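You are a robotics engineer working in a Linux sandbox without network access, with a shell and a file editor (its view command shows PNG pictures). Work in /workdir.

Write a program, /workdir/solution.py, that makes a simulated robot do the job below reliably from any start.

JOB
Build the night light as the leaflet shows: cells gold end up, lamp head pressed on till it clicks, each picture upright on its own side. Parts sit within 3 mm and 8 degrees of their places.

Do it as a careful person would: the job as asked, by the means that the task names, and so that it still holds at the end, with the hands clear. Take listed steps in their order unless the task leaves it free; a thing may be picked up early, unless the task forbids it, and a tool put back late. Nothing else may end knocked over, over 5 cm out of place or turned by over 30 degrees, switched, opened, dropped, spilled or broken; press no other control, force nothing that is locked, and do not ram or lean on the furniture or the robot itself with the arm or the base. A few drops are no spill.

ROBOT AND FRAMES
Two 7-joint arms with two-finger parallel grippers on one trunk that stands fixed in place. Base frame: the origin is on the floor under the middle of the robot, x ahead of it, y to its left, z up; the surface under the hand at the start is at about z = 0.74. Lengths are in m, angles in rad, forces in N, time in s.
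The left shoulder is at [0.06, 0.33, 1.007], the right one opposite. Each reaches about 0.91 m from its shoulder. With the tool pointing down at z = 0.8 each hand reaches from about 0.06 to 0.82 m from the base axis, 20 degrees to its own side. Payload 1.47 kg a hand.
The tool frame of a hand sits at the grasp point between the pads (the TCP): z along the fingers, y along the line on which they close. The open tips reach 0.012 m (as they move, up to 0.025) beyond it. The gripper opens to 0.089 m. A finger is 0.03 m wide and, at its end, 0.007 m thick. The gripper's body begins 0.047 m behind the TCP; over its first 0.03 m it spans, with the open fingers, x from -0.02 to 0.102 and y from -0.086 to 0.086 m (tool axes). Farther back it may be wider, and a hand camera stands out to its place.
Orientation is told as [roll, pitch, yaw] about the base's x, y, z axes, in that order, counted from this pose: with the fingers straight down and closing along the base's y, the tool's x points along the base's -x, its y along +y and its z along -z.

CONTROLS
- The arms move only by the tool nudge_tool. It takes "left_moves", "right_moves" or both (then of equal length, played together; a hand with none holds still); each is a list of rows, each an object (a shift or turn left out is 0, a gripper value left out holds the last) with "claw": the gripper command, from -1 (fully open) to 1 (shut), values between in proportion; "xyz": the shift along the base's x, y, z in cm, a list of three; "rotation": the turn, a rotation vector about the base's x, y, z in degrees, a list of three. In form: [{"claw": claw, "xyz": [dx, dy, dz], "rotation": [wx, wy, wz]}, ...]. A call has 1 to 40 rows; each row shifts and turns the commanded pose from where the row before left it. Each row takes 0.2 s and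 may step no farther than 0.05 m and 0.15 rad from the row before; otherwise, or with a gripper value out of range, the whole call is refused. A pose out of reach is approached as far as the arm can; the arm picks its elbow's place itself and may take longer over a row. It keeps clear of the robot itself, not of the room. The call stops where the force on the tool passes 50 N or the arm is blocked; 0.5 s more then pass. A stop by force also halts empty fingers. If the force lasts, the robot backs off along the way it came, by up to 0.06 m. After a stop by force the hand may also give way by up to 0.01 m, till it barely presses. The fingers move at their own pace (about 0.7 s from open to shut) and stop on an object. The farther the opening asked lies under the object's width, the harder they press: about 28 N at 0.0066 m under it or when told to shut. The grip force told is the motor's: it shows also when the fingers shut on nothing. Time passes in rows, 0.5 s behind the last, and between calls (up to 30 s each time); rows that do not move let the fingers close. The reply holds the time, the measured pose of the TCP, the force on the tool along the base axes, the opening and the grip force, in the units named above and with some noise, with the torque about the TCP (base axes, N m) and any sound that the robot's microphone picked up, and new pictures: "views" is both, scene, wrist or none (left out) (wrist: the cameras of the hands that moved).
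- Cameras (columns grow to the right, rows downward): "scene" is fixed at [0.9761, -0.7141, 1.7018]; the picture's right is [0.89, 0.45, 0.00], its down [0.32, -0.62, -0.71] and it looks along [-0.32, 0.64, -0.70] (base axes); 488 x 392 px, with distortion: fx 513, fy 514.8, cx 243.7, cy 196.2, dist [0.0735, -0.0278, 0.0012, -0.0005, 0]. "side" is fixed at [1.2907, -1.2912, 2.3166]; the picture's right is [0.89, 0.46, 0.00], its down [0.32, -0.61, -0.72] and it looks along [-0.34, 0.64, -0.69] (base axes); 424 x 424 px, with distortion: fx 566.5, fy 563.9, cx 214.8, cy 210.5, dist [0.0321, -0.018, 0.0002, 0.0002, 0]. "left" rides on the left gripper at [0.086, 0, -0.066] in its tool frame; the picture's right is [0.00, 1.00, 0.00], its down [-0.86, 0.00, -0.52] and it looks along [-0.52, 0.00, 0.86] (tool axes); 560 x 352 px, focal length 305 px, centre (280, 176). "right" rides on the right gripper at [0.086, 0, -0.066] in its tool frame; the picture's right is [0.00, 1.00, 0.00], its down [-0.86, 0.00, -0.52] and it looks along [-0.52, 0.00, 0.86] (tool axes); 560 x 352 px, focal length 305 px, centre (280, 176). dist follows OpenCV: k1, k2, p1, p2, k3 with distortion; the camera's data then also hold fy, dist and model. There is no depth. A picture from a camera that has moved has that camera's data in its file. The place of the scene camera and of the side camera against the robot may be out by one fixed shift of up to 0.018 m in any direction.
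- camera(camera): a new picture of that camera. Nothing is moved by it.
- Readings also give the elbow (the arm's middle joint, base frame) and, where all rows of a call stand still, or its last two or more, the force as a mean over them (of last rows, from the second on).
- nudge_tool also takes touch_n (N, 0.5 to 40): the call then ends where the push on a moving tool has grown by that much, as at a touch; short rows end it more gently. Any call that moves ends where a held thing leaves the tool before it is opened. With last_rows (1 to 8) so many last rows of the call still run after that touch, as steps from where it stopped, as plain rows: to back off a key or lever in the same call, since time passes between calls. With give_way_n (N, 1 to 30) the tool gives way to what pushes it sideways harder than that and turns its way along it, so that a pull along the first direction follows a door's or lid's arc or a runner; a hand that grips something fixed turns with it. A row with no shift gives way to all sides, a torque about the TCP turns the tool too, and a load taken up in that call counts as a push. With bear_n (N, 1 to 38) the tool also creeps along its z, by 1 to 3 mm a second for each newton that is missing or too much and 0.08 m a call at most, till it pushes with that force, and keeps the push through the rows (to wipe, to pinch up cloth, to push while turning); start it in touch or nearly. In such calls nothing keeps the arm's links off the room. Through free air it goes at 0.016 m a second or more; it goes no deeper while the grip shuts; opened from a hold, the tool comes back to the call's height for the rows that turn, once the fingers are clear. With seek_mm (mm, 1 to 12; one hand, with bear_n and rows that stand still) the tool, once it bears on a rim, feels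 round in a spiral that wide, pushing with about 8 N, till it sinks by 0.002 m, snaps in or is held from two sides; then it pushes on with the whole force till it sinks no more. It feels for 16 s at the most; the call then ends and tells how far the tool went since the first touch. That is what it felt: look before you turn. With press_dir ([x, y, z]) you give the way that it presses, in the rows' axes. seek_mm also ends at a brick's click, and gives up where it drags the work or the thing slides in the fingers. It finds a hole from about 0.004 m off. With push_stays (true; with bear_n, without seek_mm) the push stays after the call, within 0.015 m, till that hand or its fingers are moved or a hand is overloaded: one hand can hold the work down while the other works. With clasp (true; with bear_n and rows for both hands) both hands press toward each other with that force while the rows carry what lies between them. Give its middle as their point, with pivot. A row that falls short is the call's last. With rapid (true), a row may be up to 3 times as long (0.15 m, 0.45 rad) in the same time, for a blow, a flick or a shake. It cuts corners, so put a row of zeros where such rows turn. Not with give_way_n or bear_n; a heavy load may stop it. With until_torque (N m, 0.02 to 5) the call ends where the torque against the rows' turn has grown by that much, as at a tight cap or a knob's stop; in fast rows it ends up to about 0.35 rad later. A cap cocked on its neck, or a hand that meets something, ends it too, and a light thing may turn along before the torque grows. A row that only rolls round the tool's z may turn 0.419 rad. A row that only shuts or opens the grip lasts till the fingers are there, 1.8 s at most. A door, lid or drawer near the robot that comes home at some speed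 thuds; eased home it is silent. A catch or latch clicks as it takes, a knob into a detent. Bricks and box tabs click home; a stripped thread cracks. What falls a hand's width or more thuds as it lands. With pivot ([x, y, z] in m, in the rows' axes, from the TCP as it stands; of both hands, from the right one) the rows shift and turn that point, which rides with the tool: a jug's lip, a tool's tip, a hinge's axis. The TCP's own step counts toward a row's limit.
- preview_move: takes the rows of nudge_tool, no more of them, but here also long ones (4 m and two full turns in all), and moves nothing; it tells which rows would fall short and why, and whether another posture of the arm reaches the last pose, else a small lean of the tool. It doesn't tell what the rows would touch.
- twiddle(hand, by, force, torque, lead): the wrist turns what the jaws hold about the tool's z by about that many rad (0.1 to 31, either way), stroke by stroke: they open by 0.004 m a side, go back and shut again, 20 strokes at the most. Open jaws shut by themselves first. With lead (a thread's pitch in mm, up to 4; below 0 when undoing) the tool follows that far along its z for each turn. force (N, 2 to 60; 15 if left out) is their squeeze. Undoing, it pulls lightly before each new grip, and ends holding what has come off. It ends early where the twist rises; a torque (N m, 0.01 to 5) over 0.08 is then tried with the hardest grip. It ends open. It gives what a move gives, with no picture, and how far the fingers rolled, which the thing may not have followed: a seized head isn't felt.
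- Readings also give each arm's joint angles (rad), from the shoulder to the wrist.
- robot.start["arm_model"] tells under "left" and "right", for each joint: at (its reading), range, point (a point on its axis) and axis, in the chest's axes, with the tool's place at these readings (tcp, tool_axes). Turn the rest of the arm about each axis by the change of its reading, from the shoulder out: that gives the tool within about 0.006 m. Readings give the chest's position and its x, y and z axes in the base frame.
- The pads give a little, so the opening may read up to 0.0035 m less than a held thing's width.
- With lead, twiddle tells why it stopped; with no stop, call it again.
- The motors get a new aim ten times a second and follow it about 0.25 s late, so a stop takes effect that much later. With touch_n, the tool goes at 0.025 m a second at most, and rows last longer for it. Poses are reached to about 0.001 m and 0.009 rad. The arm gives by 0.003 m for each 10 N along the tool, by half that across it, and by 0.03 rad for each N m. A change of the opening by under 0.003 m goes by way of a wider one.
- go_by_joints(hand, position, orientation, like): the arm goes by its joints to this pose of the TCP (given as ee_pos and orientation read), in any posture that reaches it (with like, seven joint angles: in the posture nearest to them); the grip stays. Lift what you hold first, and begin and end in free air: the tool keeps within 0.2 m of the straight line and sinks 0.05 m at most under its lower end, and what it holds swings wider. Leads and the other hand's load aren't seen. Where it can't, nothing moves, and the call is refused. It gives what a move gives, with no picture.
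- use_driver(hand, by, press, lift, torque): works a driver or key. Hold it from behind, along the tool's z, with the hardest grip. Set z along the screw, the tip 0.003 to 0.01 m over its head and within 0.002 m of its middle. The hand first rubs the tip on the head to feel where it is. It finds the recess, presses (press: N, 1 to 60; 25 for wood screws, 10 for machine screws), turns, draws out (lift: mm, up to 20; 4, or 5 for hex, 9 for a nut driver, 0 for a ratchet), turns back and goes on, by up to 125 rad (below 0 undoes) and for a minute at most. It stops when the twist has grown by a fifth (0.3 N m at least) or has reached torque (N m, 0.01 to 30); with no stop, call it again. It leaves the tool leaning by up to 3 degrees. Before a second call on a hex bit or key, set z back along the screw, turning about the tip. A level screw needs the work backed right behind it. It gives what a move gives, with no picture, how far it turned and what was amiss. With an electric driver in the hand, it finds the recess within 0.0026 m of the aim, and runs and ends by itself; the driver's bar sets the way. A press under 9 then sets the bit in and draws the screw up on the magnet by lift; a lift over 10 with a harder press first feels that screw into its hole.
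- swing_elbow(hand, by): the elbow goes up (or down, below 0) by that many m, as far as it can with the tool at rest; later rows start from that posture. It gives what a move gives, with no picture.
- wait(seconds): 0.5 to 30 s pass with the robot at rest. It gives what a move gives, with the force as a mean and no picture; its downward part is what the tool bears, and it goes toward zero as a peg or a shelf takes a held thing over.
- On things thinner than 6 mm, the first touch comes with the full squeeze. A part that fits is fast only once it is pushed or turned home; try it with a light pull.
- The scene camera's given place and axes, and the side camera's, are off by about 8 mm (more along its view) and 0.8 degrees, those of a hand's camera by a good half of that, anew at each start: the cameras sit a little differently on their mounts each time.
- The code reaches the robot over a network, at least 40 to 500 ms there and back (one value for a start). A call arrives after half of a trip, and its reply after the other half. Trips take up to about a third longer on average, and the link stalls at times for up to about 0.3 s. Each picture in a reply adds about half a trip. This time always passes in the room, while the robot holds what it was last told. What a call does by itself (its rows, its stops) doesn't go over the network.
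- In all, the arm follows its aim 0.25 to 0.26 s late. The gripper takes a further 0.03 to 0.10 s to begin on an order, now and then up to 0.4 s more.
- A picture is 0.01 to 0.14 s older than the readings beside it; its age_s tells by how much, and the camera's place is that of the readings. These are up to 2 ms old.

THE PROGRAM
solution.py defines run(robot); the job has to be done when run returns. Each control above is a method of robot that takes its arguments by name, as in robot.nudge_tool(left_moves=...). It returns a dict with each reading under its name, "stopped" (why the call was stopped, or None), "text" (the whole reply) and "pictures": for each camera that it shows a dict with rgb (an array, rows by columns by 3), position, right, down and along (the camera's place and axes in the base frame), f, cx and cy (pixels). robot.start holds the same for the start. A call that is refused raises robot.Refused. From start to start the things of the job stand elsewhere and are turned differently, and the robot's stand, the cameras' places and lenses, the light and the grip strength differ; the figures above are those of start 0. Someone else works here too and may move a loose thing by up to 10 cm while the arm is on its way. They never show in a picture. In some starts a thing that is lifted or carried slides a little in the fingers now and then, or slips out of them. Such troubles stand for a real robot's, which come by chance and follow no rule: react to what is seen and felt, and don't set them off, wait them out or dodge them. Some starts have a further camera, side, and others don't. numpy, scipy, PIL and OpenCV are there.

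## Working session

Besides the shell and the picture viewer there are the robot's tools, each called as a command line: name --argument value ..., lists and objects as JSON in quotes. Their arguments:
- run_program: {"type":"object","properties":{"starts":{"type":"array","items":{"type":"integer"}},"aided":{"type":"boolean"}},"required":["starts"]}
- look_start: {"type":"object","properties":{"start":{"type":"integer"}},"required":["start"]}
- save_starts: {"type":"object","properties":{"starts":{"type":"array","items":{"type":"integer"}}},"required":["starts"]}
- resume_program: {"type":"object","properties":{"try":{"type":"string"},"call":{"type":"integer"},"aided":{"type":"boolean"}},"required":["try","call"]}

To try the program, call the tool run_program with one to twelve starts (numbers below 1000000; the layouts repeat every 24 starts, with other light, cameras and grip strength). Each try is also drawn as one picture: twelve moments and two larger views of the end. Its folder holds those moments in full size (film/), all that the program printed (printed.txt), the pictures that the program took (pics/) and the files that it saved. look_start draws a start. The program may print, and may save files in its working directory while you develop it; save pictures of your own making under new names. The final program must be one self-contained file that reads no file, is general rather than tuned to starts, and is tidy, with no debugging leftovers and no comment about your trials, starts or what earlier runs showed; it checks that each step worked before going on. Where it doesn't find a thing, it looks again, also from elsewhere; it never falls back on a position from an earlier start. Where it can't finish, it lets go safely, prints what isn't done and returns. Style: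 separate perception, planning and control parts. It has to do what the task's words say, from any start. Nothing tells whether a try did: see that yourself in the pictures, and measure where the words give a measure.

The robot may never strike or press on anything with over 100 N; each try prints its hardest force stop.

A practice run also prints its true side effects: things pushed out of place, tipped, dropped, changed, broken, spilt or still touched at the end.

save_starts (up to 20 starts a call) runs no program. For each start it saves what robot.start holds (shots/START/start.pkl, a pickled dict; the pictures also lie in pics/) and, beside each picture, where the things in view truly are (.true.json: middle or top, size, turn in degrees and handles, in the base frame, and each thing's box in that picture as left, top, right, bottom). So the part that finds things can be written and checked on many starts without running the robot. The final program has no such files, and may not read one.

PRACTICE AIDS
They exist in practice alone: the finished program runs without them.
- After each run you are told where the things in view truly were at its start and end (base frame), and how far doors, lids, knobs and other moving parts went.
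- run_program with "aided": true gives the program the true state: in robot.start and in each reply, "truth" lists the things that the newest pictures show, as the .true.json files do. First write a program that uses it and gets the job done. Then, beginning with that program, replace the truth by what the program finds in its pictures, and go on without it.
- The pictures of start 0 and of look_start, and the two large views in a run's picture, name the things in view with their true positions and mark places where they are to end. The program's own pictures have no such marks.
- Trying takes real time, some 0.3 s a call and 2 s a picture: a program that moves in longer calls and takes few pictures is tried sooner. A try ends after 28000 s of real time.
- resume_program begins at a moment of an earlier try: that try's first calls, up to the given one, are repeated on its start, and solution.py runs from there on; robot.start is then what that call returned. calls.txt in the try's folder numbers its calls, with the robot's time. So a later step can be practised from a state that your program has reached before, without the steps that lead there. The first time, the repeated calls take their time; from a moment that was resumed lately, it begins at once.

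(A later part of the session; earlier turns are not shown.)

View /workdir/runs/020_start157/film.png

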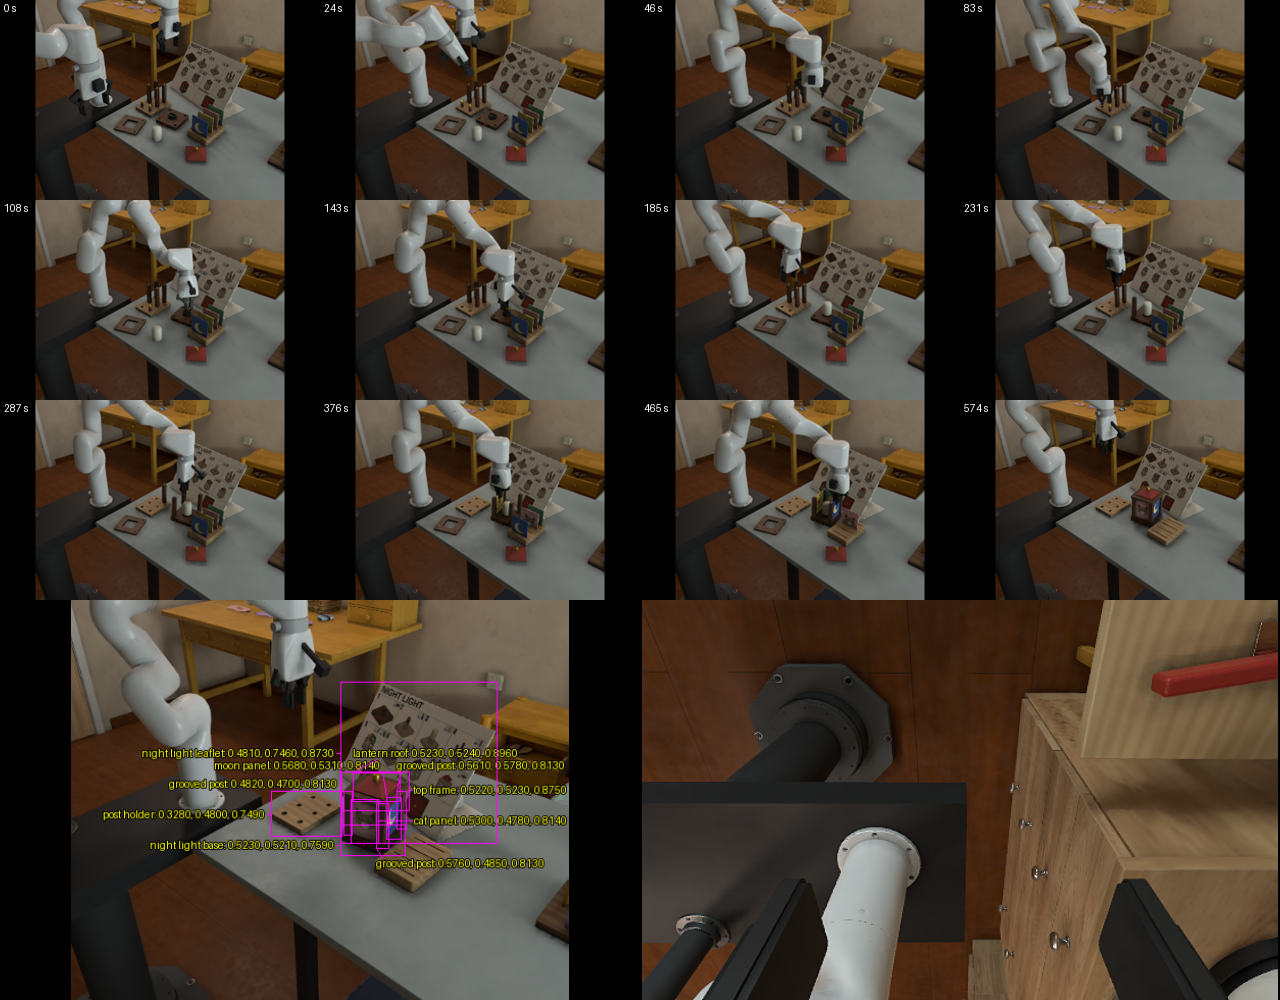

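```bash
cd /workdir; cat src/d_arm.py src/e_plan.py
```

```text
# ----------------------------------------------------------------------------
# Planning: what the arms can reach
# ----------------------------------------------------------------------------

FINGERS_DOWN = np.diag([-1.0, 1.0, -1.0])


def tool_rotation(heading, tilt=0.0, roll=0.0):
    """The camera faces along heading; a tilt above 0 raises it over the fingers."""
    return Rotation.from_euler("xyz", [roll, tilt, heading]).as_matrix() @ FINGERS_DOWN


def tool_angles(T):
    """Roll, tilt and heading of a tool pose."""
    R = T[:3, :3] @ FINGERS_DOWN
    tilt, heading = np.arctan2(-R[2, 0], norm(R[:2, 0])), np.arctan2(R[1, 0], R[0, 0])
    rest = tool_rotation(heading, tilt).T @ T[:3, :3]
    return np.array([np.arctan2(rest[1, 2], rest[1, 1]), tilt, heading])


def straight(A, B, stride=0.04, twist=0.12):
    """Poses on the straight way from A to B, without A."""
    shift, angle = (B - A)[:3, 3], turn_vector(B[:3, :3] @ A[:3, :3].T)
    count = int(max(norm(shift) / stride, norm(angle) / twist)) + 1
    shares = np.arange(1, count + 1) / count
    return [pose(A[:3, 3] + share * shift, turn(share * angle) @ A[:3, :3]) for share in shares]


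class Arm:
    """Kinematics of one arm. Postures have the elbow straight up; methods take one pose or a stack of them."""

    def __init__(self, start, hand):
        model = start["arm_model"][hand]
        chest = pose(start["chest position"], np.array(start["chest axes"]).T)
        undo, self.points, self.axes = chest, [], []
        for angle, point, axis in zip(model["at"], model["point"], unit(np.array(model["axis"]))):
            self.points.append(apply(undo, point))
            self.axes.append(undo[:3, :3] @ axis)
            undo = undo @ about(point, -angle * axis)
        self.home = undo @ pose(model["tcp"], np.array(model["tool_axes"]).T)
        self.shoulder, elbow, wrist = self.points[1::2]
        self.upper, self.fore, self.flange = elbow - self.shoulder, wrist - elbow, self.home[:3, 3] - wrist
        self.sense = np.sign(self.axes[0][2])
        self.limits = np.array(model["range"]).T

    def azimuth(self, point):
        return np.arctan2(point[1] - self.shoulder[1], point[0] - self.shoulder[0])

    def tool_at(self, joints):
        turns = [about(point, angle * axis) for point, axis, angle in zip(self.points, self.axes, joints)]
        return functools.reduce(np.matmul, turns) @ self.home

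    def posture(self, T):
        """The joint angles for a tool pose, and the reach that is left."""
        a, b = norm(self.upper), norm(self.fore)
        axis = T[..., :3, 2]
        flange = T[..., :3, 3] - self.flange[2] * axis - self.shoulder
        forearm = unit(flange)
        for _ in range(6):
            wrist = flange + self.flange[0] * unit(forearm - (forearm * axis).sum(-1, keepdims=True) * axis)
            span = np.clip(norm(wrist), abs(a - b) + 0.01, a + b - 1e-4)
            drop = np.arctan2(norm(wrist[..., :2]), wrist[..., 2])
            lean = drop - np.arccos((a * a + span * span - b * b) / (2 * a * span)) - np.arctan2(*self.upper[::2])
            pitch = drop + np.arccos((b * b + span * span - a * a) / (2 * b * span)) - np.arctan2(*self.fore[::2])
            out = unit(wrist * [1, 1, 0])
            forearm = out * np.sin(pitch)[..., None] + Z * np.cos(pitch)[..., None]
        side = np.cross(Z, out)
        W = np.stack([np.cross(side, forearm), side, forearm], -2) @ T[..., :3, :3] * [-1, -1, 1]
        joints = [self.sense * np.arctan2(out[..., 1], out[..., 0]), lean, 0 * lean, pitch - lean,
                  self.sense * np.arctan2(W[..., 1, 2], W[..., 0, 2]), np.arccos(np.clip(W[..., 2, 2], -1, 1)),
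                  self.sense * np.arctan2(W[..., 2, 1], -W[..., 2, 0])]
        return np.stack(joints, -1), a + b - norm(wrist)

    def strain(self, T):
        """About 0 for an easy pose, more near a limit, infinite out of reach."""
        q, spare = self.posture(T)
        inside = np.all((q > self.limits[0] + 0.14) & (q < self.limits[1] - 0.14), -1)
        possible = inside & (spare > 5 * MM) & (np.abs(q[..., 4]) < 1.7) & (q[..., 5] > 0.18)
        excess = [1 - spare / 0.03, np.abs(q[..., 6]) - 2.3, 2.5 * (0.55 - q[..., 5]), 2 * (q[..., 3] - 2.6)]
        return np.where(possible, sum(np.maximum(e, 0) ** 2 for e in excess) + 0.02 * np.abs(q[..., 6]), np.inf)

# ----------------------------------------------------------------------------
# Planning: grasps and paths
# ----------------------------------------------------------------------------

class Obstacles:
    """The surfaces of the things in the way, as points."""

    def __init__(self, things):
        points = np.vstack([np.zeros((0, 3))] + [apply(thing.pose, thing.shape.surface) for thing in things])
        self.points = points[np.argsort(points[:, 2])]

    def clearance(self, solids, enough=25 * MM, table=True):
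        """The least distance from the solids to anything, below 0 if they cut into it."""
        least = enough
        for frame, half, is_round in solids:
            centre, R = frame[:3, 3], frame[:3, :3]
            extent = np.abs(R) @ half
            if table:
                least = min(least, centre[2] - extent[2] - TABLE)
            extent += max(least, 0)
            near = self.points[np.searchsorted(self.points[:, 2], centre[2] - extent[2]):] - centre
            near = near[(np.abs(near[:, 0]) < extent[0]) & (np.abs(near[:, 1]) < extent[1])] @ R
            if len(near):
                out = np.abs(near) - half
                if is_round:
                    out = np.c_[norm(near[:, :2]) - half[0], out[:, 2]]
                least = min(least, np.min(norm(np.maximum(out, 0)) + np.minimum(out.max(1), 0)))
        return least


class Grasp:
    """A way to hold a part: the tool's pose on it, the width held, and the opening to come and go with.

    In mm and degrees: the point of the part that lies between the pads, depth behind their tips and offset beside
    their middle; the play on each side when open; how far short of its seat on the base the part has to be let go.
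    """

    def __init__(self, point, depth, width, play, heading=0, tilt=0, offset=0, cost=0.0, short=0):
        self.short = short * MM
        self.width, self.opening = width * MM, min(width + 2 * play, 89) * MM
        R = tool_rotation(np.radians(heading), np.radians(tilt))
        self.local = pose(np.array(point) * MM - R @ (offset * MM, 0, finger_reach(self.width) - depth * MM), R)
        self.cost = cost + (tilt / 35) ** 2 + abs(offset) / 40


Move = collections.namedtuple("Move", "part turned hand grasp holder place")
Drag = collections.namedtuple("Drag", "part hand start shift")


class Fit:
    """How a kind of part goes into its place. Heights are over its seat, in mm; forces in N."""

    def __init__(self, lift, hover, entry, safe, play, touch, force):
        self.lift = lift * MM       # lifts it out of its holder
        self.hover = hover * MM     # where it is aimed
        self.entry = entry * MM     # where it would meet the rim
        self.safe = safe * MM       # this far in, it stays when let go
        self.play = play * MM       # how far beside the middle it still goes in
        self.touch, self.force = touch, force   # to stop at on the rim, and once it is in


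FITS = {"cell": Fit(24, 28, 18, 9, 1.0, 7, 8), "lamp": Fit(20, 49, 39, 26, 2.0, 7, 20),
        "post": Fit(24, 22, 13, 7, 1.0, 9, 9), "panel": Fit(34, 128, 110, 40, 0.8, 4, 9),
        "frame": Fit(20, 19, 9, 5, 1.5, 5, 9), "roof": Fit(20, 20, 10, 5, 1.2, 6, 9)}
HOLDER_FITS = {"cell": Fit(24, 22, 12, 7, 1.0, 6, 6), "post": Fit(24, 22, 12, 7, 1.0, 8, 8),
               "panel": Fit(34, 36, 24, 12, 0.8, 4, 6)}
PRESS_POINTS = {"cell": 50 * Z, "lamp": 63 * Z, "post": 119 * Z, "panel": 109 * Z,
                "frame": 45 * Y + 11 * Z, "roof": 46.5 * Z}
APPROACH = 40 * MM      # the last straight stretch down to a grasp
OVERSHOOT = 6 * MM      # how far beyond its seat a part is sent, so that it is felt to arrive
BRUSHING = 20           # a move in which the fingers may brush against something costs at least this
NO_OUTLOOK = 8          # the cost of a stopover from which no single move leads on
FINGER = 15.5           # half a finger's width, in mm
TILTS = (0, -12, 12, 24, 35, 45, 55)
DRAG_POINTS = (15, 0), (0, 0), (35, 0), (20, 25), (20, -25), (-20, 0)   # ahead of and beside a part's middle, in mm


def grasps_for(kind):
    if kind == "cell":
        return [Grasp((0, 0, 38), 10, 14, 6, 0, tilt, offset) for tilt in TILTS for offset in (0, -7, 7)]
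    if kind == "lamp":
        return [Grasp((0, 0, 39), 12, 46, 8, 0, tilt) for tilt in TILTS]
    if kind == "post":
        return [Grasp((0, 0, 95), 15, 18, 6, heading, tilt) for tilt in TILTS for heading in (0, 90, 180, 270)]
    if kind == "panel":
        by_faces = [Grasp((x, 0, 96), 13, 3, 7, 0, tilt, cost=x / 40) for tilt in TILTS for x in (0, 14)]
        return by_faces + [Grasp((0, 0, 102), 7, 84, 3, 90, tilt, cost=0.6, short=28 + tilt / 5)
                           for tilt in (0, 12, 22, 27, 30, 34, 40)]
    if kind == "frame":
        return [Grasp((0, 45.5, 6), 4, 31, 7, heading) for heading in (0, 180)]
    return [Grasp((0, 0, 39.5), 7, 17.4, 7, heading, tilt) for tilt in TILTS for heading in (0, 22.5, 45, 67.5)]


def side_grasp(z, bite, width, play, heading, tilt, cost, short=0):
    """A grasp from the side whose fingers end bite beyond the part's axis, so that the part may lie on the table."""
    lean, side = np.cos(np.radians(tilt)), np.sign(tilt)
    offset = FINGER * np.clip(2 * lean, -1, 1)
    point = turn(Z * np.radians(heading)) @ (-side * (bite - FINGER * abs(lean) + offset * lean), 0, z)
    grasp = Grasp(point, 0, width, play, heading, tilt, side * offset, short=short)
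    grasp.cost = 1 + cost + ((abs(tilt) - 50) / 40) ** 2
    return grasp


def pinches():
    """Grasps on a panel's faces all along its edges, and with the side of the pads at its corners."""
    edges = [((x, 0, z), outwards, 0) for x in range(-36, 37, 12) for z, outwards in ((109, 0), (0, 180))]
    edges += [((42 * side, 0, z), 90 * side, 0) for z in range(6, 104, 12) for side in (1, -1)]
    for side in (1, -1):
        aside = 11.5 * side
        edges += [((38 * side, 0, 109), 0, aside), ((38 * side, 0, 0), 180, -aside),
                  ((42 * side, 0, 105), 90 * side, -aside), ((42 * side, 0, 4), 90 * side, aside)]
    grasps, slants, bites = [], range(-60, 61, 20), ((16, 5), (9, 3))
    for (point, outwards, offset), slant, (bite, play) in itertools.product(edges, slants, bites):
        x, _, z = point - turn(Y * np.radians(outwards)) @ Z * bite / 2
        tilt = wrap(outwards + slant, 360)
        grasps.append(Grasp((x, 0, z), bite / 2, 3, play, 0, tilt, offset, short=128 - z + abs(tilt) / 5))
        grasps[-1].cost = 8 / bite + (slant / 60) ** 2 + (tilt / 90) ** 2 + (abs(x) + 109 - z + 5 * abs(offset)) / 60
    return grasps


@functools.cache
def rescue_grasps_for(kind):
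    """Further grasps, for a part that lies or leans."""
    tilts = [side * tilt for tilt in (45, 55, 65, 90, 115, 135) for side in (1, -1)]
    if kind == "cell":
        return [side_grasp(z, 6, 14, play, 0, tilt, abs(z - 40) / 50 + 1 / play)
                for z in (40, 32, 20, 10) for play in (5, 2.5) for tilt in tilts]
    if kind == "lamp":
        return [side_grasp(z, 14, 46, 6, 0, tilt, abs(z - 40) / 50) for z in (40, 25) for tilt in tilts]
    if kind == "post":
        return [side_grasp(z, 8, 18, play, heading, tilt, abs(z - 80) / 60 + 1 / play) for z in (100, 80, 60, 35, 8)
                for play in (5, 2.5) for heading in (0, 90, 180, 270) for tilt in tilts]
    if kind == "panel":
        return pinches() + [side_grasp(z, bite, 84, 3, 90, tilt, abs(z - 100) / 60 + 1 / bite, 128 - z + abs(tilt) / 5)
                            for z in (100, 80, 55, 25) for bite in (1.8, 6) for tilt in tilts]
    if kind == "frame":
        return [Grasp((x, 45.5, 6), 4, 31, 5, heading, tilt, cost=abs(x) / 20)
                for x in (0, -10, 10) for heading in (0, 180) for tilt in (0, 20, -20, 40, -40, 55)]
    return [Grasp((20 * side, 0, 12), 8, 84, 3, 0, side * tilt) for tilt in range(30, 160, 15) for side in (1, -1)]


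def way_up(tool):
    """The direction nearest to straight up that leaves what is between the fingers there."""
    return unit(Z - tool[:3, 1] * tool[2, 1])


def crowding(obstacles, grasp, tool):
    """The cost of how near the hand comes to other things at a tool pose; infinite if it is too near."""
    if abs(tool[2, 1]) > 0.7 or lowest(finger_shape(grasp.width).at(tool)) < TABLE - 0.8 * MM:
        return np.inf
    fingers, body = 5 * MM, 18 * MM
    for height in (0, APPROACH / 3, APPROACH * 2 / 3):
        T = shifted(tool, way_up(tool) * height)
        fingers = obstacles.clearance(finger_shape(grasp.width, grasp.opening).at(T), fingers, table=False)
        body = obstacles.clearance(hand_shape(grasp.opening).at(T), body) if fingers > -2.5 * MM else 0
        if body < 5 * MM:
            return np.inf
    brushes = fingers < 1.2 * MM
    if brushes and obstacles.clearance(jaws_shape(grasp.opening).at(tool), MM, table=False) < 0:
        return np.inf
    return (1 - fingers / (5 * MM)) ** 2 * (2 * BRUSHING if brushes else 1) + (1 - body / (18 * MM)) ** 2


def best_stance(arm, obstacles, grasp, poses, lift, affordable):
    """Of the poses that a part may have, the best for grasping it and going straight up: its cost and index."""
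    tools = poses @ grasp.local
    strains = arm.strain(tools) + arm.strain(shifted(tools, Z * lift))
    best = np.inf, None
    for k in np.argsort(strains):
        if strains[k] >= min(best[0], affordable):
            break
        cost = strains[k] + crowding(obstacles, grasp, tools[k])
        if cost < best[0]:
            best = cost, k
    return best


def free_spots(obstacles, area, radius, count=8):
    """Points within a convex outline on the table with at least that much room around them, the roomiest first."""
    low, high = area.min(0), area.max(0)
    spots = grid(np.arange(low[0], high[0], 0.015), np.arange(low[1], high[1], 0.015), [TABLE])
    inside = np.array([cv2.pointPolygonTest(area, tuple(spot[:2]), True) for spot in spots])
    room = np.minimum(cKDTree(obstacles.points[:, :2]).query(spots[:, :2])[0], 2 * inside)
    found = []
    for k in np.argsort(-room):
        if room[k] > radius and all(norm(spots[k] - other) > 0.05 for other in found):
            found.append(spots[k])
    return found[:count]


def lying_poses(part, spot, heading):
    """The poses in which a part lies at a spot with its top towards heading, and those from which it tips there."""
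    shape = part.shape
    rolls = {"panel": (1, 3), "post": range(4)}.get(part.kind, (0, 2))
    lying = pose(spot, turn(Z * heading) @ turn(Y * np.pi / 2))
    flat = np.array([on_table(shape, lying @ seat(0, 0, 0, k) @ pose(-shape.middle)) for k in rolls])
    hinges = [(np.array(point) * MM, np.array(axis) * np.radians(55) * side) for side in (1, -1)
              for point, axis in (((0, 0, 0), X), ((0, 0, 109), X), ((42, 0, 0), Z), ((-42, 0, 0), Z))]
    tipped = [T @ about(*hinge) for T in flat for hinge in hinges] if part.kind == "panel" else []
    return flat, np.array([on_table(shape, T) for T in tipped if apply(T, shape.middle)[2] > TABLE + 0.01])


def drag_shifts(part, others, area):
    """Level shifts along which a part runs into nothing, each with the room that it then has."""
    surface, solids = apply(part.pose, part.shape.surface), solids_of(others)
    around, buried = cKDTree(Obstacles(others).points[:, :2]), within(surface, solids).sum()
    shifts = [0 * Z]
    for direction in ring(1, 0, 24):
        outwards = direction[:2] @ (area.mean(0) - part.middle[:2]) < 0
        for steps in range(1, 17):
            shift = direction * steps * 10 * MM
            outside = cv2.pointPolygonTest(area, tuple((part.middle + shift)[:2]), True) < 0.02
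            if within(surface + shift, solids).sum() > buried + 3 or outside and outwards:
                break
            if steps % 2 == 0:
                shifts.append(shift)
    return [(shift, np.minimum(around.query((surface + shift)[:, :2])[0], 0.05).mean()) for shift in shifts]


def lowest(solids):
    return np.min(solids["frame"][:, 2, 3] - (np.abs(solids["frame"][:, 2, :3]) * solids["half"]).sum(1))


def route(arm, obstacles, body, A, B, joints, arrival=0.0):
    """A way from A to B that keeps the body (solids in the tool frame) clear, or None.

    It goes straight up to a first pose, by the joints to a second, no lower than arrival, and straight down;
    those two poses are returned.
    """

    def room(T):
        return obstacles.clearance(placed(body, T))

    def raised(T, height):
        if height < T[2, 3] + 5 * MM:
            return T
        inward = unit((arm.shoulder - T[:3, 3]) * [1, 1, 0])
        options = np.array([shifted(T, Z * (height - T[2, 3]) + inward * step) for step in np.arange(0, 0.3, 0.01)])
        return options[np.argmax(arm.strain(options) < max(arm.strain(T), 0.8))]

    def is_free(T, widening):
        return room(T) >= min([22 * MM] + [gap + widening * norm((T - end)[:3, 3]) for gap, end in ends]) - 2 * MM

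    ends, touching = [(room(T), T) for T in (A, B)], room(A) < 2 * MM
    for height in np.arange(min(A[2, 3], B[2, 3]), 1.25, 0.02):
        first, second = raised(A, height), raised(B, max(height, arrival))
        start, end = joints + wrap(arm.posture(first)[0] - arm.posture(A)[0]), arm.posture(second)[0]
        count = int(np.abs(end - start) @ (35, 35, 35, 25, 15, 15, 6)) + 2
        if (all(T is origin or np.isfinite(arm.strain(T)) for T, origin in ((first, A), (second, B)))
                and all(is_free(arm.tool_at(q), 0.15) for q in np.linspace(start, end, count)[1:-1])
                and all(is_free(T, 0) for T in straight(A, first, 0.02) * (not touching) + straight(B, second, 0.02))):
            return first, second
    return None


def next_aim(misses, play):
    """Where to aim beside a hole's measured place, given the offsets at which the part met the rim."""
    if not misses:
        return np.zeros(3)
    steps = np.arange(-16, 17) * 0.25 * MM
    offsets = grid(steps, steps, [0])

    def enters(aim):
        return 1 / (1 + (norm(offsets - aim) / play) ** 6)

    chance = 1 / (1 + (norm(offsets) / MM) ** 2) ** 2
    for miss in misses:
        chance *= 1 - 0.9 * enters(miss * [1, 1, 0])
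    return max(offsets[::2], key=lambda aim: chance @ enters(aim))
```

```bash
cd /workdir; cat src/f_hand.py src/g_move.py
```

```text
# ----------------------------------------------------------------------------
# Control: one arm with its gripper and camera
# ----------------------------------------------------------------------------

FULL_OPENING = 89 * MM
STILL = {"xyz": [0.0, 0.0, 0.0]}
GIVE = 0.8 * MM     # how far the arm stays behind its command for each newton that it presses down with


class Setback(Exception):
    """A step did not go as planned."""


class Hand:
    def __init__(self, robot, name):
        self.robot, self.name = robot, name
        self.arm, self.camera = Arm(robot.start, name), Camera()
        self.mount = Thing(name + " hand", Shape())    # what the hand holds rides on this
        self.bias = np.zeros(3)                        # from the readings to the camera's stated place
        self.active = False                            # whether it is the one at work
        self.grasp, self.grip_gap, self.sounds = None, 0.0, ""
        self.note(robot.start)

    def note(self, reply):
        self.reply = reply
        if self.name in (reply.get("pictures") or {}):
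            self.view = View(reply["pictures"][self.name], self.camera, self.gap, self.mount.children)
            self.bias += (self.view.tool - self.tool)[:3, 3]
        self.sounds += str(reply.get("heard", ""))
        part, before = self.held, self.mount.pose
        self.mount.pose = self.tool
        if part and self.gap < max(self.grip_gap - 5 * MM, self.grip_gap / 2):
            part.pose = shifted(part.pose, (before - self.tool)[:3, 3] * 0.6)
            part.lose()
            raise Setback(f"the {part.name} slipped out of the fingers")

    def read(self, key):
        return np.array(self.reply[f"{self.name}_{key}"], float)

    @property
    def tool(self):
        roll, tilt, heading = self.read("orientation")
        return pose(self.read("ee_pos") + self.bias + self.camera.offset, tool_rotation(heading, tilt, roll))

    @property
    def gap(self):
        return round(float(self.read("finger_gap")), 4)

    @property
    def push(self):
        """The force with which it presses down."""
        return self.read("mean force" if f"{self.name}_mean force" in self.reply else "ft_force")[2]

    @property
    def pads(self):
        return self.tool @ pose(Z * (finger_reach(self.gap) - 12 * MM))

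    @property
    def held(self):
        return self.mount.children[0] if self.mount.children else None

    def body(self, gap=None):
        """The solids of the hand and what it holds, in the tool frame."""
        solids = [finger_shape(gap or self.gap).solids, hand_shape(gap or self.gap).solids]
        return np.concatenate(solids + [thing.shape.at(thing.local) for thing in self.mount.children])

    def send(self, rows, **options):
        """Plays rows and returns why they were stopped, if they were."""
        for first in range(0, len(rows), 40):
            self.note(self.robot.nudge_tool(**{self.name + "_moves": rows[first:first + 40]}, **options))
            if self.reply["stopped"]:
                return self.reply["stopped"]
        return None

    def move(self, target, **options):
        """Goes straight to a tool pose."""
        self.ease()
        poses = [self.tool] + straight(self.tool, target)
        rows = [{"xyz": ((B - A)[:3, 3] * 100).tolist(),
                 "rotation": np.degrees(turn_vector(B[:3, :3] @ A[:3, :3].T)).tolist()}
                for A, B in zip(poses, poses[1:])]
        self.send(rows, **options)
        self.check_arrival(target)

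    def swing(self, target):
        """Goes to a tool pose by the joints, which also sets the elbow up again."""
        try:
            self.note(self.robot.go_by_joints(
                hand=self.name, position=(target[:3, 3] - self.bias - self.camera.offset).tolist(),
                orientation=tool_angles(target).tolist(), like=self.arm.posture(target)[0].tolist()))
        except self.robot.Refused:
            postures = np.linspace(self.arm.posture(self.tool)[0], self.arm.posture(target)[0], 10)
            for T in [self.arm.tool_at(joints) for joints in postures[1:-1]] + [target]:
                self.move(T)
        self.check_arrival(target)

    def check_arrival(self, target):
        if self.reply["stopped"] or norm((self.tool - target)[:3, 3]) > 10 * MM:
            raise Setback(f"the {self.name} arm fell short: {self.reply['stopped'] or 'out of reach'}")

    def rise(self, height, stride=5 * MM, up=Z, **options):
        """Goes straight up or down from where the tool is, in rows of that length."""
        shift = up * height + Z * GIVE * self.push * (self.push > 1.5)
        count = int(norm(shift) / stride) + 1
        return self.send([{"xyz": (shift * 100 / count).tolist()}] * count, **options)

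    def lower(self, height, entry, end, force):
        """Lowers what it holds from height to end, slowly about the entry and the end, till it meets that force."""
        rows, height = [], height - GIVE * self.push * (self.push > 1.5)
        while height > end + 0.1 * MM:
            fast = min(height - max(end, 0) - 10 * MM, 40 * MM) if height < entry - 10 * MM else 0
            step = min(max(fast, 1.5 * MM), height - end)
            rows.append({"xyz": [0.0, 0.0, -step * 100]})
            height -= step
        self.send(rows, touch_n=force)

    def ease(self):
        """Stops pressing."""
        if self.push > 2:
            self.rise(0)

    def trim(self, target, point, within=0.7 * MM):
        """Corrects the tool's pose until that point of its frame is close to where it should be."""
        for gain in (1.0, 0.7, 0.6, 0.5):
            error = apply(target, point) - apply(self.tool, point)
            twist = turn_vector(target[:3, :3] @ self.tool[:3, :3].T)
            if norm(error * [1, 1, 0.4]) < within and norm(twist) < 0.012:
                return
            R = turn(twist * gain * (norm(twist) > 0.006)) @ self.tool[:3, :3]
            self.move(pose(apply(self.tool, point) + gain * error - R @ point, R))

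    def look(self):
        self.send([STILL], views="wrist")
        return self.view

    def set_opening(self, opening):
        if abs(self.gap - opening) > 1.5 * MM:
            self.send([{"claw": claw_for(opening)}])

    def grip(self, part, width):
        """Shuts the fingers on a part and says whether they found its width."""
        self.send([{"claw": 1.0}])
        if not max(width - 4 * MM, width / 2) < self.gap < width + 3 * MM:
            return False
        self.grip_gap = self.gap
        part.attach(self.mount, inverse(self.tool) @ part.pose)
        return True

    def release(self, opening):
        self.ease()
        part = self.held
        if part:
            part.attach(None, part.pose)
        self.set_opening(opening)


def claw_for(opening):
    return float(np.clip(1 - 2 * opening / FULL_OPENING, -1, 1))

# ----------------------------------------------------------------------------
# Control: moving about and looking
# ----------------------------------------------------------------------------

MOUNT_SPREAD = np.array([0.004, 0.004, 0.008, 0.008, 0.008, 0.008])


class Moved(Setback):
    """A thing was found at another place."""


class Workplace:
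    """Both hands and what they know of the table."""

    def __init__(self, robot):
        self.robot, self.kit = robot, Kit()
        self.eyes = Eyes(self.kit)
        self.hands = [Hand(robot, name) for name in HANDS]
        self.planner = Planner(self.kit, self.hands)
        self.usual_support = {}     # for things that are hard to see
        self.knocked = {}           # parts that may be pushed askew, each with the part that fell against it

    # Moving

    def go(self, hand, target, watch=None):
        """Takes the hand to a pose, after the other one has made way."""
        if not hand.active:
            for other in self.hands:
                if other is not hand:
                    self.park(other)
            hand.active = True
        self.travel(hand, target, watch)

    def park(self, hand):
        target = pose((0.33, np.sign(hand.arm.shoulder[1]) * 0.45, 1.09), tool_rotation(np.pi))
        if norm(hand.tool - target).max() > 0.02:
            self.travel(hand, target)
        hand.active = False

    def travel(self, hand, target, watch=None):
        """Goes up, across and down. Before it goes lower than the top of watch, it looks that this is in its place."""
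        hand.ease()
        here, body, obstacles = hand.tool, hand.body(), self.planner.obstacles()
        dip = watch.top() + 8 * MM - lowest(placed(body, target)) if watch else 0
        way = route(hand.arm, obstacles, body, here, target, hand.read("joint angles"), target[2, 3] + dip)
        if way is None:
            raise Setback(f"there is no free way for the {hand.name} arm")
        if way[0] is not here:
            hand.move(way[0])
        hand.swing(way[1])
        if dip > 15 * MM:
            self.follow(hand.look(), watch)
        if way[1] is not target:
            hand.move(target, **({"touch_n": 8} if hand.held else {}))

    # Looking

    def look_from(self, hand, target):
        self.go(hand, target)
        if not hand.held:
            hand.set_opening(FULL_OPENING)
        return hand.look()

    def look_down(self, hand, spot, height):
        arm = hand.arm
        azimuth = arm.azimuth(spot)
        R = tool_rotation(azimuth + np.pi, np.radians(31))
        for distance in np.arange(max(norm((spot - arm.shoulder)[:2]), 0.42), 0.3, -0.02):
            eye = np.r_[arm.shoulder[:2] + distance * np.array([np.cos(azimuth), np.sin(azimuth)]), height]
            target = pose(eye - R @ CAMERA_MOUNT[:3, 3], R)
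            if arm.strain(target) < 0.5:
                break
        return self.look_from(hand, target)

    def look_around(self, hand, point, distance=0.2):
        """Views of a point from several sides, as far as the hand gets there."""
        views, obstacles = [], self.planner.obstacles()
        body = hand.body(None if hand.held else FULL_OPENING)
        for turned in (-1.9, 0.0, 1.9):
            heading = hand.arm.azimuth(point) + np.pi + turned
            for tilt, far in itertools.product((0, 20, 40), (distance, distance + 0.05, distance + 0.1)):
                R = tool_rotation(heading, np.radians(tilt if turned == 0 else 0))
                target = pose(point - R @ apply(CAMERA_MOUNT, Z * far), R)
                if hand.arm.strain(target) < 0.7 and obstacles.clearance(placed(body, target)) > 0.02:
                    views.append(self.look_from(hand, target))
                    break
        return views

    def nearest_hand(self, point):
        return min(self.hands, key=lambda hand: norm((point - hand.arm.shoulder)[:2]) - 0.1 * hand.active)

    def find(self, thing, centre, radius, views):
        """Searches the views for a thing on the table, adding views from other places till it is found."""
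        for x, y in ((0, 0), (-1, 1), (-1, -1), (1, -1), (1, 1), (0, 0)):
            if len(views) > 1:
                before, confidence = thing.pose, self.eyes.search(views, thing, centre, radius)
                log("search", thing.name, confidence, thing.pose[:3, 3])
                if confidence > FOUND:
                    return
                thing.pose = before
            spot = centre + np.array([x, y, 0]) * radius / 2
            views.append(self.look_down(self.nearest_hand(spot), spot, 1.15))
        raise Setback(f"the {thing.name} was not found")

    def follow(self, view, thing):
        """Measures a thing on the table again. If it is not there, looks for it and raises Moved."""
        middle, support = thing.middle, self.eyes.refit([view], thing)
        if support is None or support >= min(IN_PLACE, 0.85 * self.usual_support.get(thing, 1)):
            return
        show(self, view, "gone")
        if thing in self.kit.parts:
            thing.lose()
            self.recover(thing)
        else:
            self.find(thing, middle, 0.16, [])
        if norm(thing.middle - middle) < 4 * MM:
            self.usual_support[thing] = support
        raise Moved(f"the {thing.name} keeps moving")

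    def examine(self, part, views=(), fallen=False, enough=MADE_OUT):
        """Measures a part from close by and says whether it is there; if not, it counts as lost."""
        views = list(views) + self.look_around(self.nearest_hand(part.middle), part.middle)
        part.attach(None, part.pose)
        confidence = self.eyes.make_out(views, part) if fallen else self.eyes.snug(views, part, rough=True)
        if part.kind == "post" and self.eyes.find_grooves(views, part):
            confidence = self.eyes.snug(views, part)
        log("examined", part.name, confidence, part.middle, part.pose[:3, 2])
        self.eyes.settle(part)
        log("settled", part.parent and part.parent.name, part.middle, part.pose[:3, 2])
        for view in views[-3:]: show(self, view, "examined")
        if confidence < (FOUND if part.parent else enough):
            part.lose()
        return part.pose is not None

    def check_others(self, views, fallen, spot):
        """Notes the parts that another one has knocked when it fell at that spot."""
        for part in self.kit.parts:
            if part is not fallen and part.pose is not None and norm((part.middle - spot)[:2]) < 0.25:
                support, count = self.eyes.support(views, part)
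                log("other", part.name, support, count)
                if support < 0.5 and count > 80:
                    holder, place = part.parent, part.local
                    if not self.examine(part, views[-4:]):
                        part.attach(holder, place)
                    elif part.parent:
                        continue
                    self.knocked[part] = fallen

    def recover(self, part):
        """Looks for a lost part, first where it was last seen and then all around."""
        centre, views = apply(part.last_seen, part.shape.middle) * (1, 1, 0) + Z * TABLE, []
        shifts = (0, 0), (-0.1, 0.1), (-0.1, -0.1), (0.1, -0.1), (0.1, 0.1), (0, 0.25), (0, -0.25)
        for (x, y), enough in zip(shifts, np.linspace(MADE_OUT, FOUND, len(shifts))):
            spot = centre + (x, y, 0)
            new = self.look_around(self.nearest_hand(spot), spot, 0.34)
            views += new + [self.look_down(self.nearest_hand(spot), spot, 1.13)]
            for view in views[-len(new) - 1:]: show(self, view, "lost")
            for holder in (self.kit.base, self.kit.tray, self.kit.rack):
                if (self.eyes.refit(views, holder, 0.5) or 1) < 0.5:
                    with contextlib.suppress(Setback):
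                        self.find(holder, holder.middle, 0.16, views)
            for guess in self.eyes.search_fallen(views, part, spot, 0.24)[:2]:
                part.pose = guess
                if self.examine(part, views[-4:], True, enough):
                    self.check_others(views, part, centre)
                    return
            if not x and not y:
                self.check_others(views, part, centre)
        part.last_seen = pose(centre)
        raise Setback(f"the {part.name} was not found")

    # The first survey

    def survey(self):
        """Finds all things and calibrates the hand cameras on them."""
        kit, scene = self.kit, self.robot.start["pictures"]["scene"]
        middle = scene["position"] + scene["along"] * (TABLE + 0.04 - scene["position"][2]) / scene["along"][2]
        for hand in self.hands:
            hand.rise(max(1.09 - hand.tool[2, 3], 0), 0.04)
        left, right = self.hands
        views = [self.look_down(hand, middle + (x, y, 0), 1.17)
                 for hand, x, y in ((left, -0.12, 0.1), (left, 0.1, 0.1), (right, -0.1, -0.15), (right, 0.12, -0.15))]
        for thing in kit.loose:
            self.find(thing, middle, 0.45, views)
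        for hand in (right, left):
            views += self.look_around(hand, apply(kit.base.pose, Z * 0.02))
        tray_middle = apply(kit.tray.pose, (0, 0.027, 0.09))
        views += self.look_around(self.nearest_hand(tray_middle), tray_middle)
        spreads = {left.camera: np.r_[MOUNT_SPREAD, 0, 0, 0.002],
                   right.camera: np.r_[MOUNT_SPREAD, 0.002, 0.002, 0.002]}
        marks = kit.base, kit.frame, kit.tray, kit.rack
        for _ in range(3):
            if self.eyes.calibrate(views, marks, spreads) > IN_PLACE:
                break
        self.eyes.find_tab(views)
        self.eyes.sort_panels(views)
        for post in kit.posts:
            self.eyes.find_grooves(views, post, presumed=0.3)
        self.eyes.fit(views, {thing: self.eyes.resting(thing) for thing in marks}, spreads)
        for hand in self.hands:
            hand.mount.pose = hand.tool
            log("camera", hand.name, hand.camera.error * 1000)
        for thing in (kit.lamp, kit.roof, kit.leaflet):
            self.eyes.locate(views, thing, reach=9 * MM)
        for thing in kit.loose:  # dev
            log("found", thing.name, thing.pose[:3, 3], np.degrees(yaw_of(thing.pose)), self.eyes.confidence(views, thing))
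        feet = [apply(thing.pose, thing.shape.surface) for thing in kit.loose if thing is not kit.leaflet]
        feet.append(apply(kit.leaflet.pose, grid((-0.2, 0.2), [0], [0])))
        kit.area = cv2.convexHull(np.float32(np.vstack(feet)[:, :2]))[:, 0]
```

```bash
cd /workdir; cat src/h_job.py src/i_run.py
```

```text
# ----------------------------------------------------------------------------
# Control: the job
# ----------------------------------------------------------------------------

class Job(Workplace):
    """Carries out the planner's moves and checks each of them."""

    # Handling a part

    def pick(self, hand, part, grasp):
        tips, up = Z * finger_reach(grasp.width), way_up(part.pose @ grasp.local)
        self.go(hand, shifted(part.pose @ grasp.local, up * APPROACH), watch=part.root)
        hand.set_opening(grasp.opening)
        view = hand.look()
        self.follow(view, part.root)
        show(self, view, "pick")
        target = part.pose @ grasp.local
        hand.trim(shifted(target, up * APPROACH), tips, min(1.2 * MM, (grasp.opening - grasp.width) / 6))
        hand.rise((target - hand.tool)[:3, 3] @ up, up=up, touch_n=4)
        reached = hand.tool[2, 3] < target[2, 3] + 4 * MM
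        if reached:
            hand.trim(target, tips, 1.0 * MM)
        if not (reached and hand.grip(part, grasp.width)):
            self.let_go(hand, grasp)
            self.planner.tried.append(target[:3, 3])
            part.lose()
            raise Setback(f"the fingers missed the {part.name}")
        log("gripped", hand.gap, part.local[:3, 3] * 1000, inverse(grasp.local)[:3, 3] * 1000)
        hand.rise(self.planner.lift_for(hand, up), up=up)
        self.measure_held(hand, hand.look())

    def measure_held(self, hand, view):
        before = hand.held.pose  # dev
        self.eyes.in_hand(view, hand.held, hand.pads)
        log("in hand", (inverse(before) @ hand.held.pose)[:3, 3] * 1000, np.degrees(turn_vector((inverse(before) @ hand.held.pose)[:3, :3])), self.eyes.support([view], hand.held))
        show(self, view, "held")

    def let_go(self, hand, grasp):
        hand.release(grasp.opening)
        hand.rise(APPROACH, 8 * MM, up=way_up(hand.tool))

    def deliver(self, hand, grasp, holder, place):
        """Brings the held part to a place of a holder, or to a pose on the table, and checks that it is there."""
        part = hand.held
        if holder:
            hand.sounds = ""
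            height = self.put(hand, grasp, holder, place)
            if part is self.kit.lamp and "snap" not in hand.sounds:
                self.press_home(part, height)
            self.inspect(hand, part, abs(height) < 4 * MM and hand.active and part.last_seen is None)
            return
        self.go(hand, shifted(place @ inverse(part.local), Z * 0.025))
        self.measure_held(hand, hand.look())
        hand.trim(shifted(place @ inverse(part.local), Z * 0.025), part.local[:3, 3], 2 * MM)
        hand.rise(-0.025 - OVERSHOOT, 1.5 * MM, touch_n=2)
        self.let_go(hand, grasp)
        part.pose = place
        self.planner.tried.append(np.r_[part.middle[:2], TABLE])
        self.examine(part)

    def put(self, hand, grasp, holder, place):
        """Brings the held part into a place of a holder and lets go of it. Returns how far it stood too high."""
        part, poses, misses = hand.held, place @ symmetries(hand.held.shape), []
        for _ in range(4):
            _, k = self.planner.stance(hand, self.planner.obstacles(), grasp, part, holder, poses)
            if k is None:
                raise Setback(f"the place of the {part.name} is out of reach")
            try:
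                seated = holder.pose @ poses[k] @ inverse(part.local)
                self.go(hand, shifted(seated, Z * self.planner.fit_for(part, holder).hover), watch=holder)
                while len(misses) < 9:
                    height = self.insert(hand, self.planner.short_for(grasp, holder), holder, poses[k], misses)
                    if height is not None:
                        self.let_go(hand, grasp)
                        part.attach(holder, poses[k])
                        return height
                break
            except Moved:
                continue
        raise Setback(f"the {part.name} does not go into its place")

    def insert(self, hand, short, holder, place, misses):
        """One try, down to short of the seat. Returns how far the part ended over that; None if it met the rim."""
        part, view = hand.held, hand.look()
        self.follow(view, holder)
        self.measure_held(hand, view)
        fit, seated = self.planner.fit_for(part, holder), holder.pose @ place

        def error():
            return (part.pose - seated)[:3, 3]

        aim = next_aim(misses, fit.play) + Z * fit.hover
        hand.trim(shifted(seated @ inverse(part.local), aim), part.local[:3, 3])
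        log("  aim", aim * 1000, error() * 1000, np.degrees(turn_vector(part.pose[:3, :3] @ seated[:3, :3].T)))
        hand.lower(error()[2], fit.entry, short or -OVERSHOOT, fit.touch)
        log("  down", error() * 1000, hand.push)
        if fit.entry - fit.safe > error()[2] > short + 3 * MM:
            hand.lower(error()[2], fit.entry, short or -OVERSHOOT, fit.force)
            log("  more", error() * 1000, hand.push)
        landed = error()
        if landed[2] < fit.entry - fit.safe and not short:
            hand.ease()
            self.measure_held(hand, hand.look())
            log("  seen", error() * 1000)
        if error()[2] < fit.entry - fit.safe:
            return error()[2] - short
        log("  MISS")
        misses.append(landed)
        hand.rise(fit.hover - error()[2])
        return None

    def inspect(self, hand, part, close_look):
        """Checks that a part sits in its place, and presses it home if it stands too high."""
        holder, place = part.parent, part.local
        views = [hand.look()] if close_look else []
        for _ in range(4):
            part.local = place
            views = views or self.look_around(hand, apply(part.pose, PRESS_POINTS[part.kind] * MM))
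            self.eyes.refit(views, holder)
            height, support = self.eyes.height_in_place(views, part)
            log("placed", height * 1000, support, len(views))
            for view in views[:2]: show(self, view, "after")
            if part.kind == "post" and not close_look and self.eyes.find_grooves(views, part):
                part.attach(None, part.pose)
                raise Setback("the post's grooves face the wrong way")
            if support > IN_PLACE and height < 2 * MM:
                part.local = place
                return
            if not close_look:
                if support < IN_PLACE:
                    break
                self.press_home(part, height)
            views, close_look = [], False
        part.lose()
        raise Setback(f"the {part.name} does not sit in its place")

    def press_home(self, part, height):
        """Presses on a part with shut fingers."""
        plan = self.planner.plan_pressing(part)
        if plan is None:
            raise Setback(f"the {part.name} can't be pressed home")
        hand, target = plan
        hand.set_opening(0)
        self.go(hand, shifted(target, Z * 0.02))
        hand.rise(-0.045 - height, 1.5 * MM, touch_n=FITS[part.kind].force + 8)
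        hand.rise(0.03)

    def drag(self, part, hand, start, shift):
        """Presses lightly on a part with shut fingers and draws it along."""
        log("== drag", part.name, hand.name, np.degrees(tool_angles(start)), start[:3, 3], shift)
        hand.set_opening(0)
        self.go(hand, shifted(start, Z * 0.025))
        hand.rise(-0.03, 1.5 * MM, touch_n=3)
        count = int(norm(shift) / (2.5 * MM)) + 1
        hand.send([{"xyz": (shift * 100 / count).tolist()}] * count, bear_n=4, press_dir=[0, 0, -1])
        hand.rise(0.03)
        self.planner.tried.append(apply(start, Z * finger_reach(0)))
        part.pose = shifted(part.pose, shift * min(norm(shift) / 0.03, 1))
        self.examine(part)

    def set_aside(self, hand):
        """Sets the held part down wherever that can be done."""
        plan = self.planner.plan_setting_down(hand)
        if plan is None:
            raise Setback(f"there is no place to set the {hand.held.name} down")
        self.deliver(hand, hand.grasp, *plan)

    # The whole job

    def move_one_of(self, parts, stopover=False):
        move = self.planner.choose(parts, stopover)
        if move is None:
            raise Setback(f"no grasp reaches both the {parts[0].name} and its place")
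        if isinstance(move, Drag):
            self.drag(*move)
            return
        part, turned, hand, grasp, holder, place = move
        log("==", part.name, hand.name, np.degrees(tool_angles(grasp.local)), grasp.width, holder and holder.name, place[:3, 3], place[:3, 2])
        part.pose, hand.grasp = part.pose @ turned, grasp
        self.pick(hand, part, grasp)
        self.deliver(hand, grasp, holder, place)
        truth_log(self, part.name)

    def relieve_knocked(self):
        """Takes away what has fallen against other parts, and sees whether those have sprung back."""
        for fallen in set(self.knocked.values()):
            if fallen.parent is None:
                self.move_one_of([fallen], stopover=True)
        while self.knocked:
            part, _ = self.knocked.popitem()
            if part.pose is not None:
                self.examine(part)

    def advance(self):
        """Makes the next move."""
        for hand in self.hands:
            if hand.held:
                self.set_aside(hand)
        lost = [part for part in self.kit.parts if part.pose is None]
        if self.kit.area is None:
            self.survey()
        elif lost:
            self.recover(lost[0])
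        elif self.knocked:
            self.relieve_knocked()
        else:
            self.move_one_of(self.kit.missing()[0])

    def build(self):
        """Works through the leaflet till it is done or the moves stop bringing it further."""
        fewest, moves = len(self.kit.parts), 0
        while self.kit.missing() or self.knocked:
            left = sum(map(len, self.kit.missing()))
            fewest, moves = min(fewest, left), 1 if left < fewest else moves + 1
            try:
                self.advance()
            except Setback:
                log("SETBACK", sys.exc_info()[1])
                if moves >= 22:
                    raise
            if moves > 28:
                raise Setback("the moves bring it no further")

    def clear_hands(self):
        """Sets down what the hands still hold and takes them out of the way."""
        def drop_gently(hand):
            hand.rise(TABLE - hand.tool[2, 3], touch_n=2)
            self.let_go(hand, hand.grasp)

        for hand in sorted(self.hands, key=lambda hand: not hand.active):
            for way_out in (self.set_aside, drop_gently):
                with contextlib.suppress(Setback, self.robot.Refused):
                    if hand.held:
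                        way_out(hand)
            with contextlib.suppress(Setback, self.robot.Refused):
                self.park(hand)


def run(robot):
    job = Job(robot)
    try:
        job.build()
    except Exception as trouble:
        log(traceback.format_exc())
        print(f"Stopped: {trouble}")
    job.clear_hands()
    missing = [part.name for parts in job.kit.missing() for part in parts]
    print("Not fitted: " + ", ".join(missing) if missing else "The night light is built.")
```

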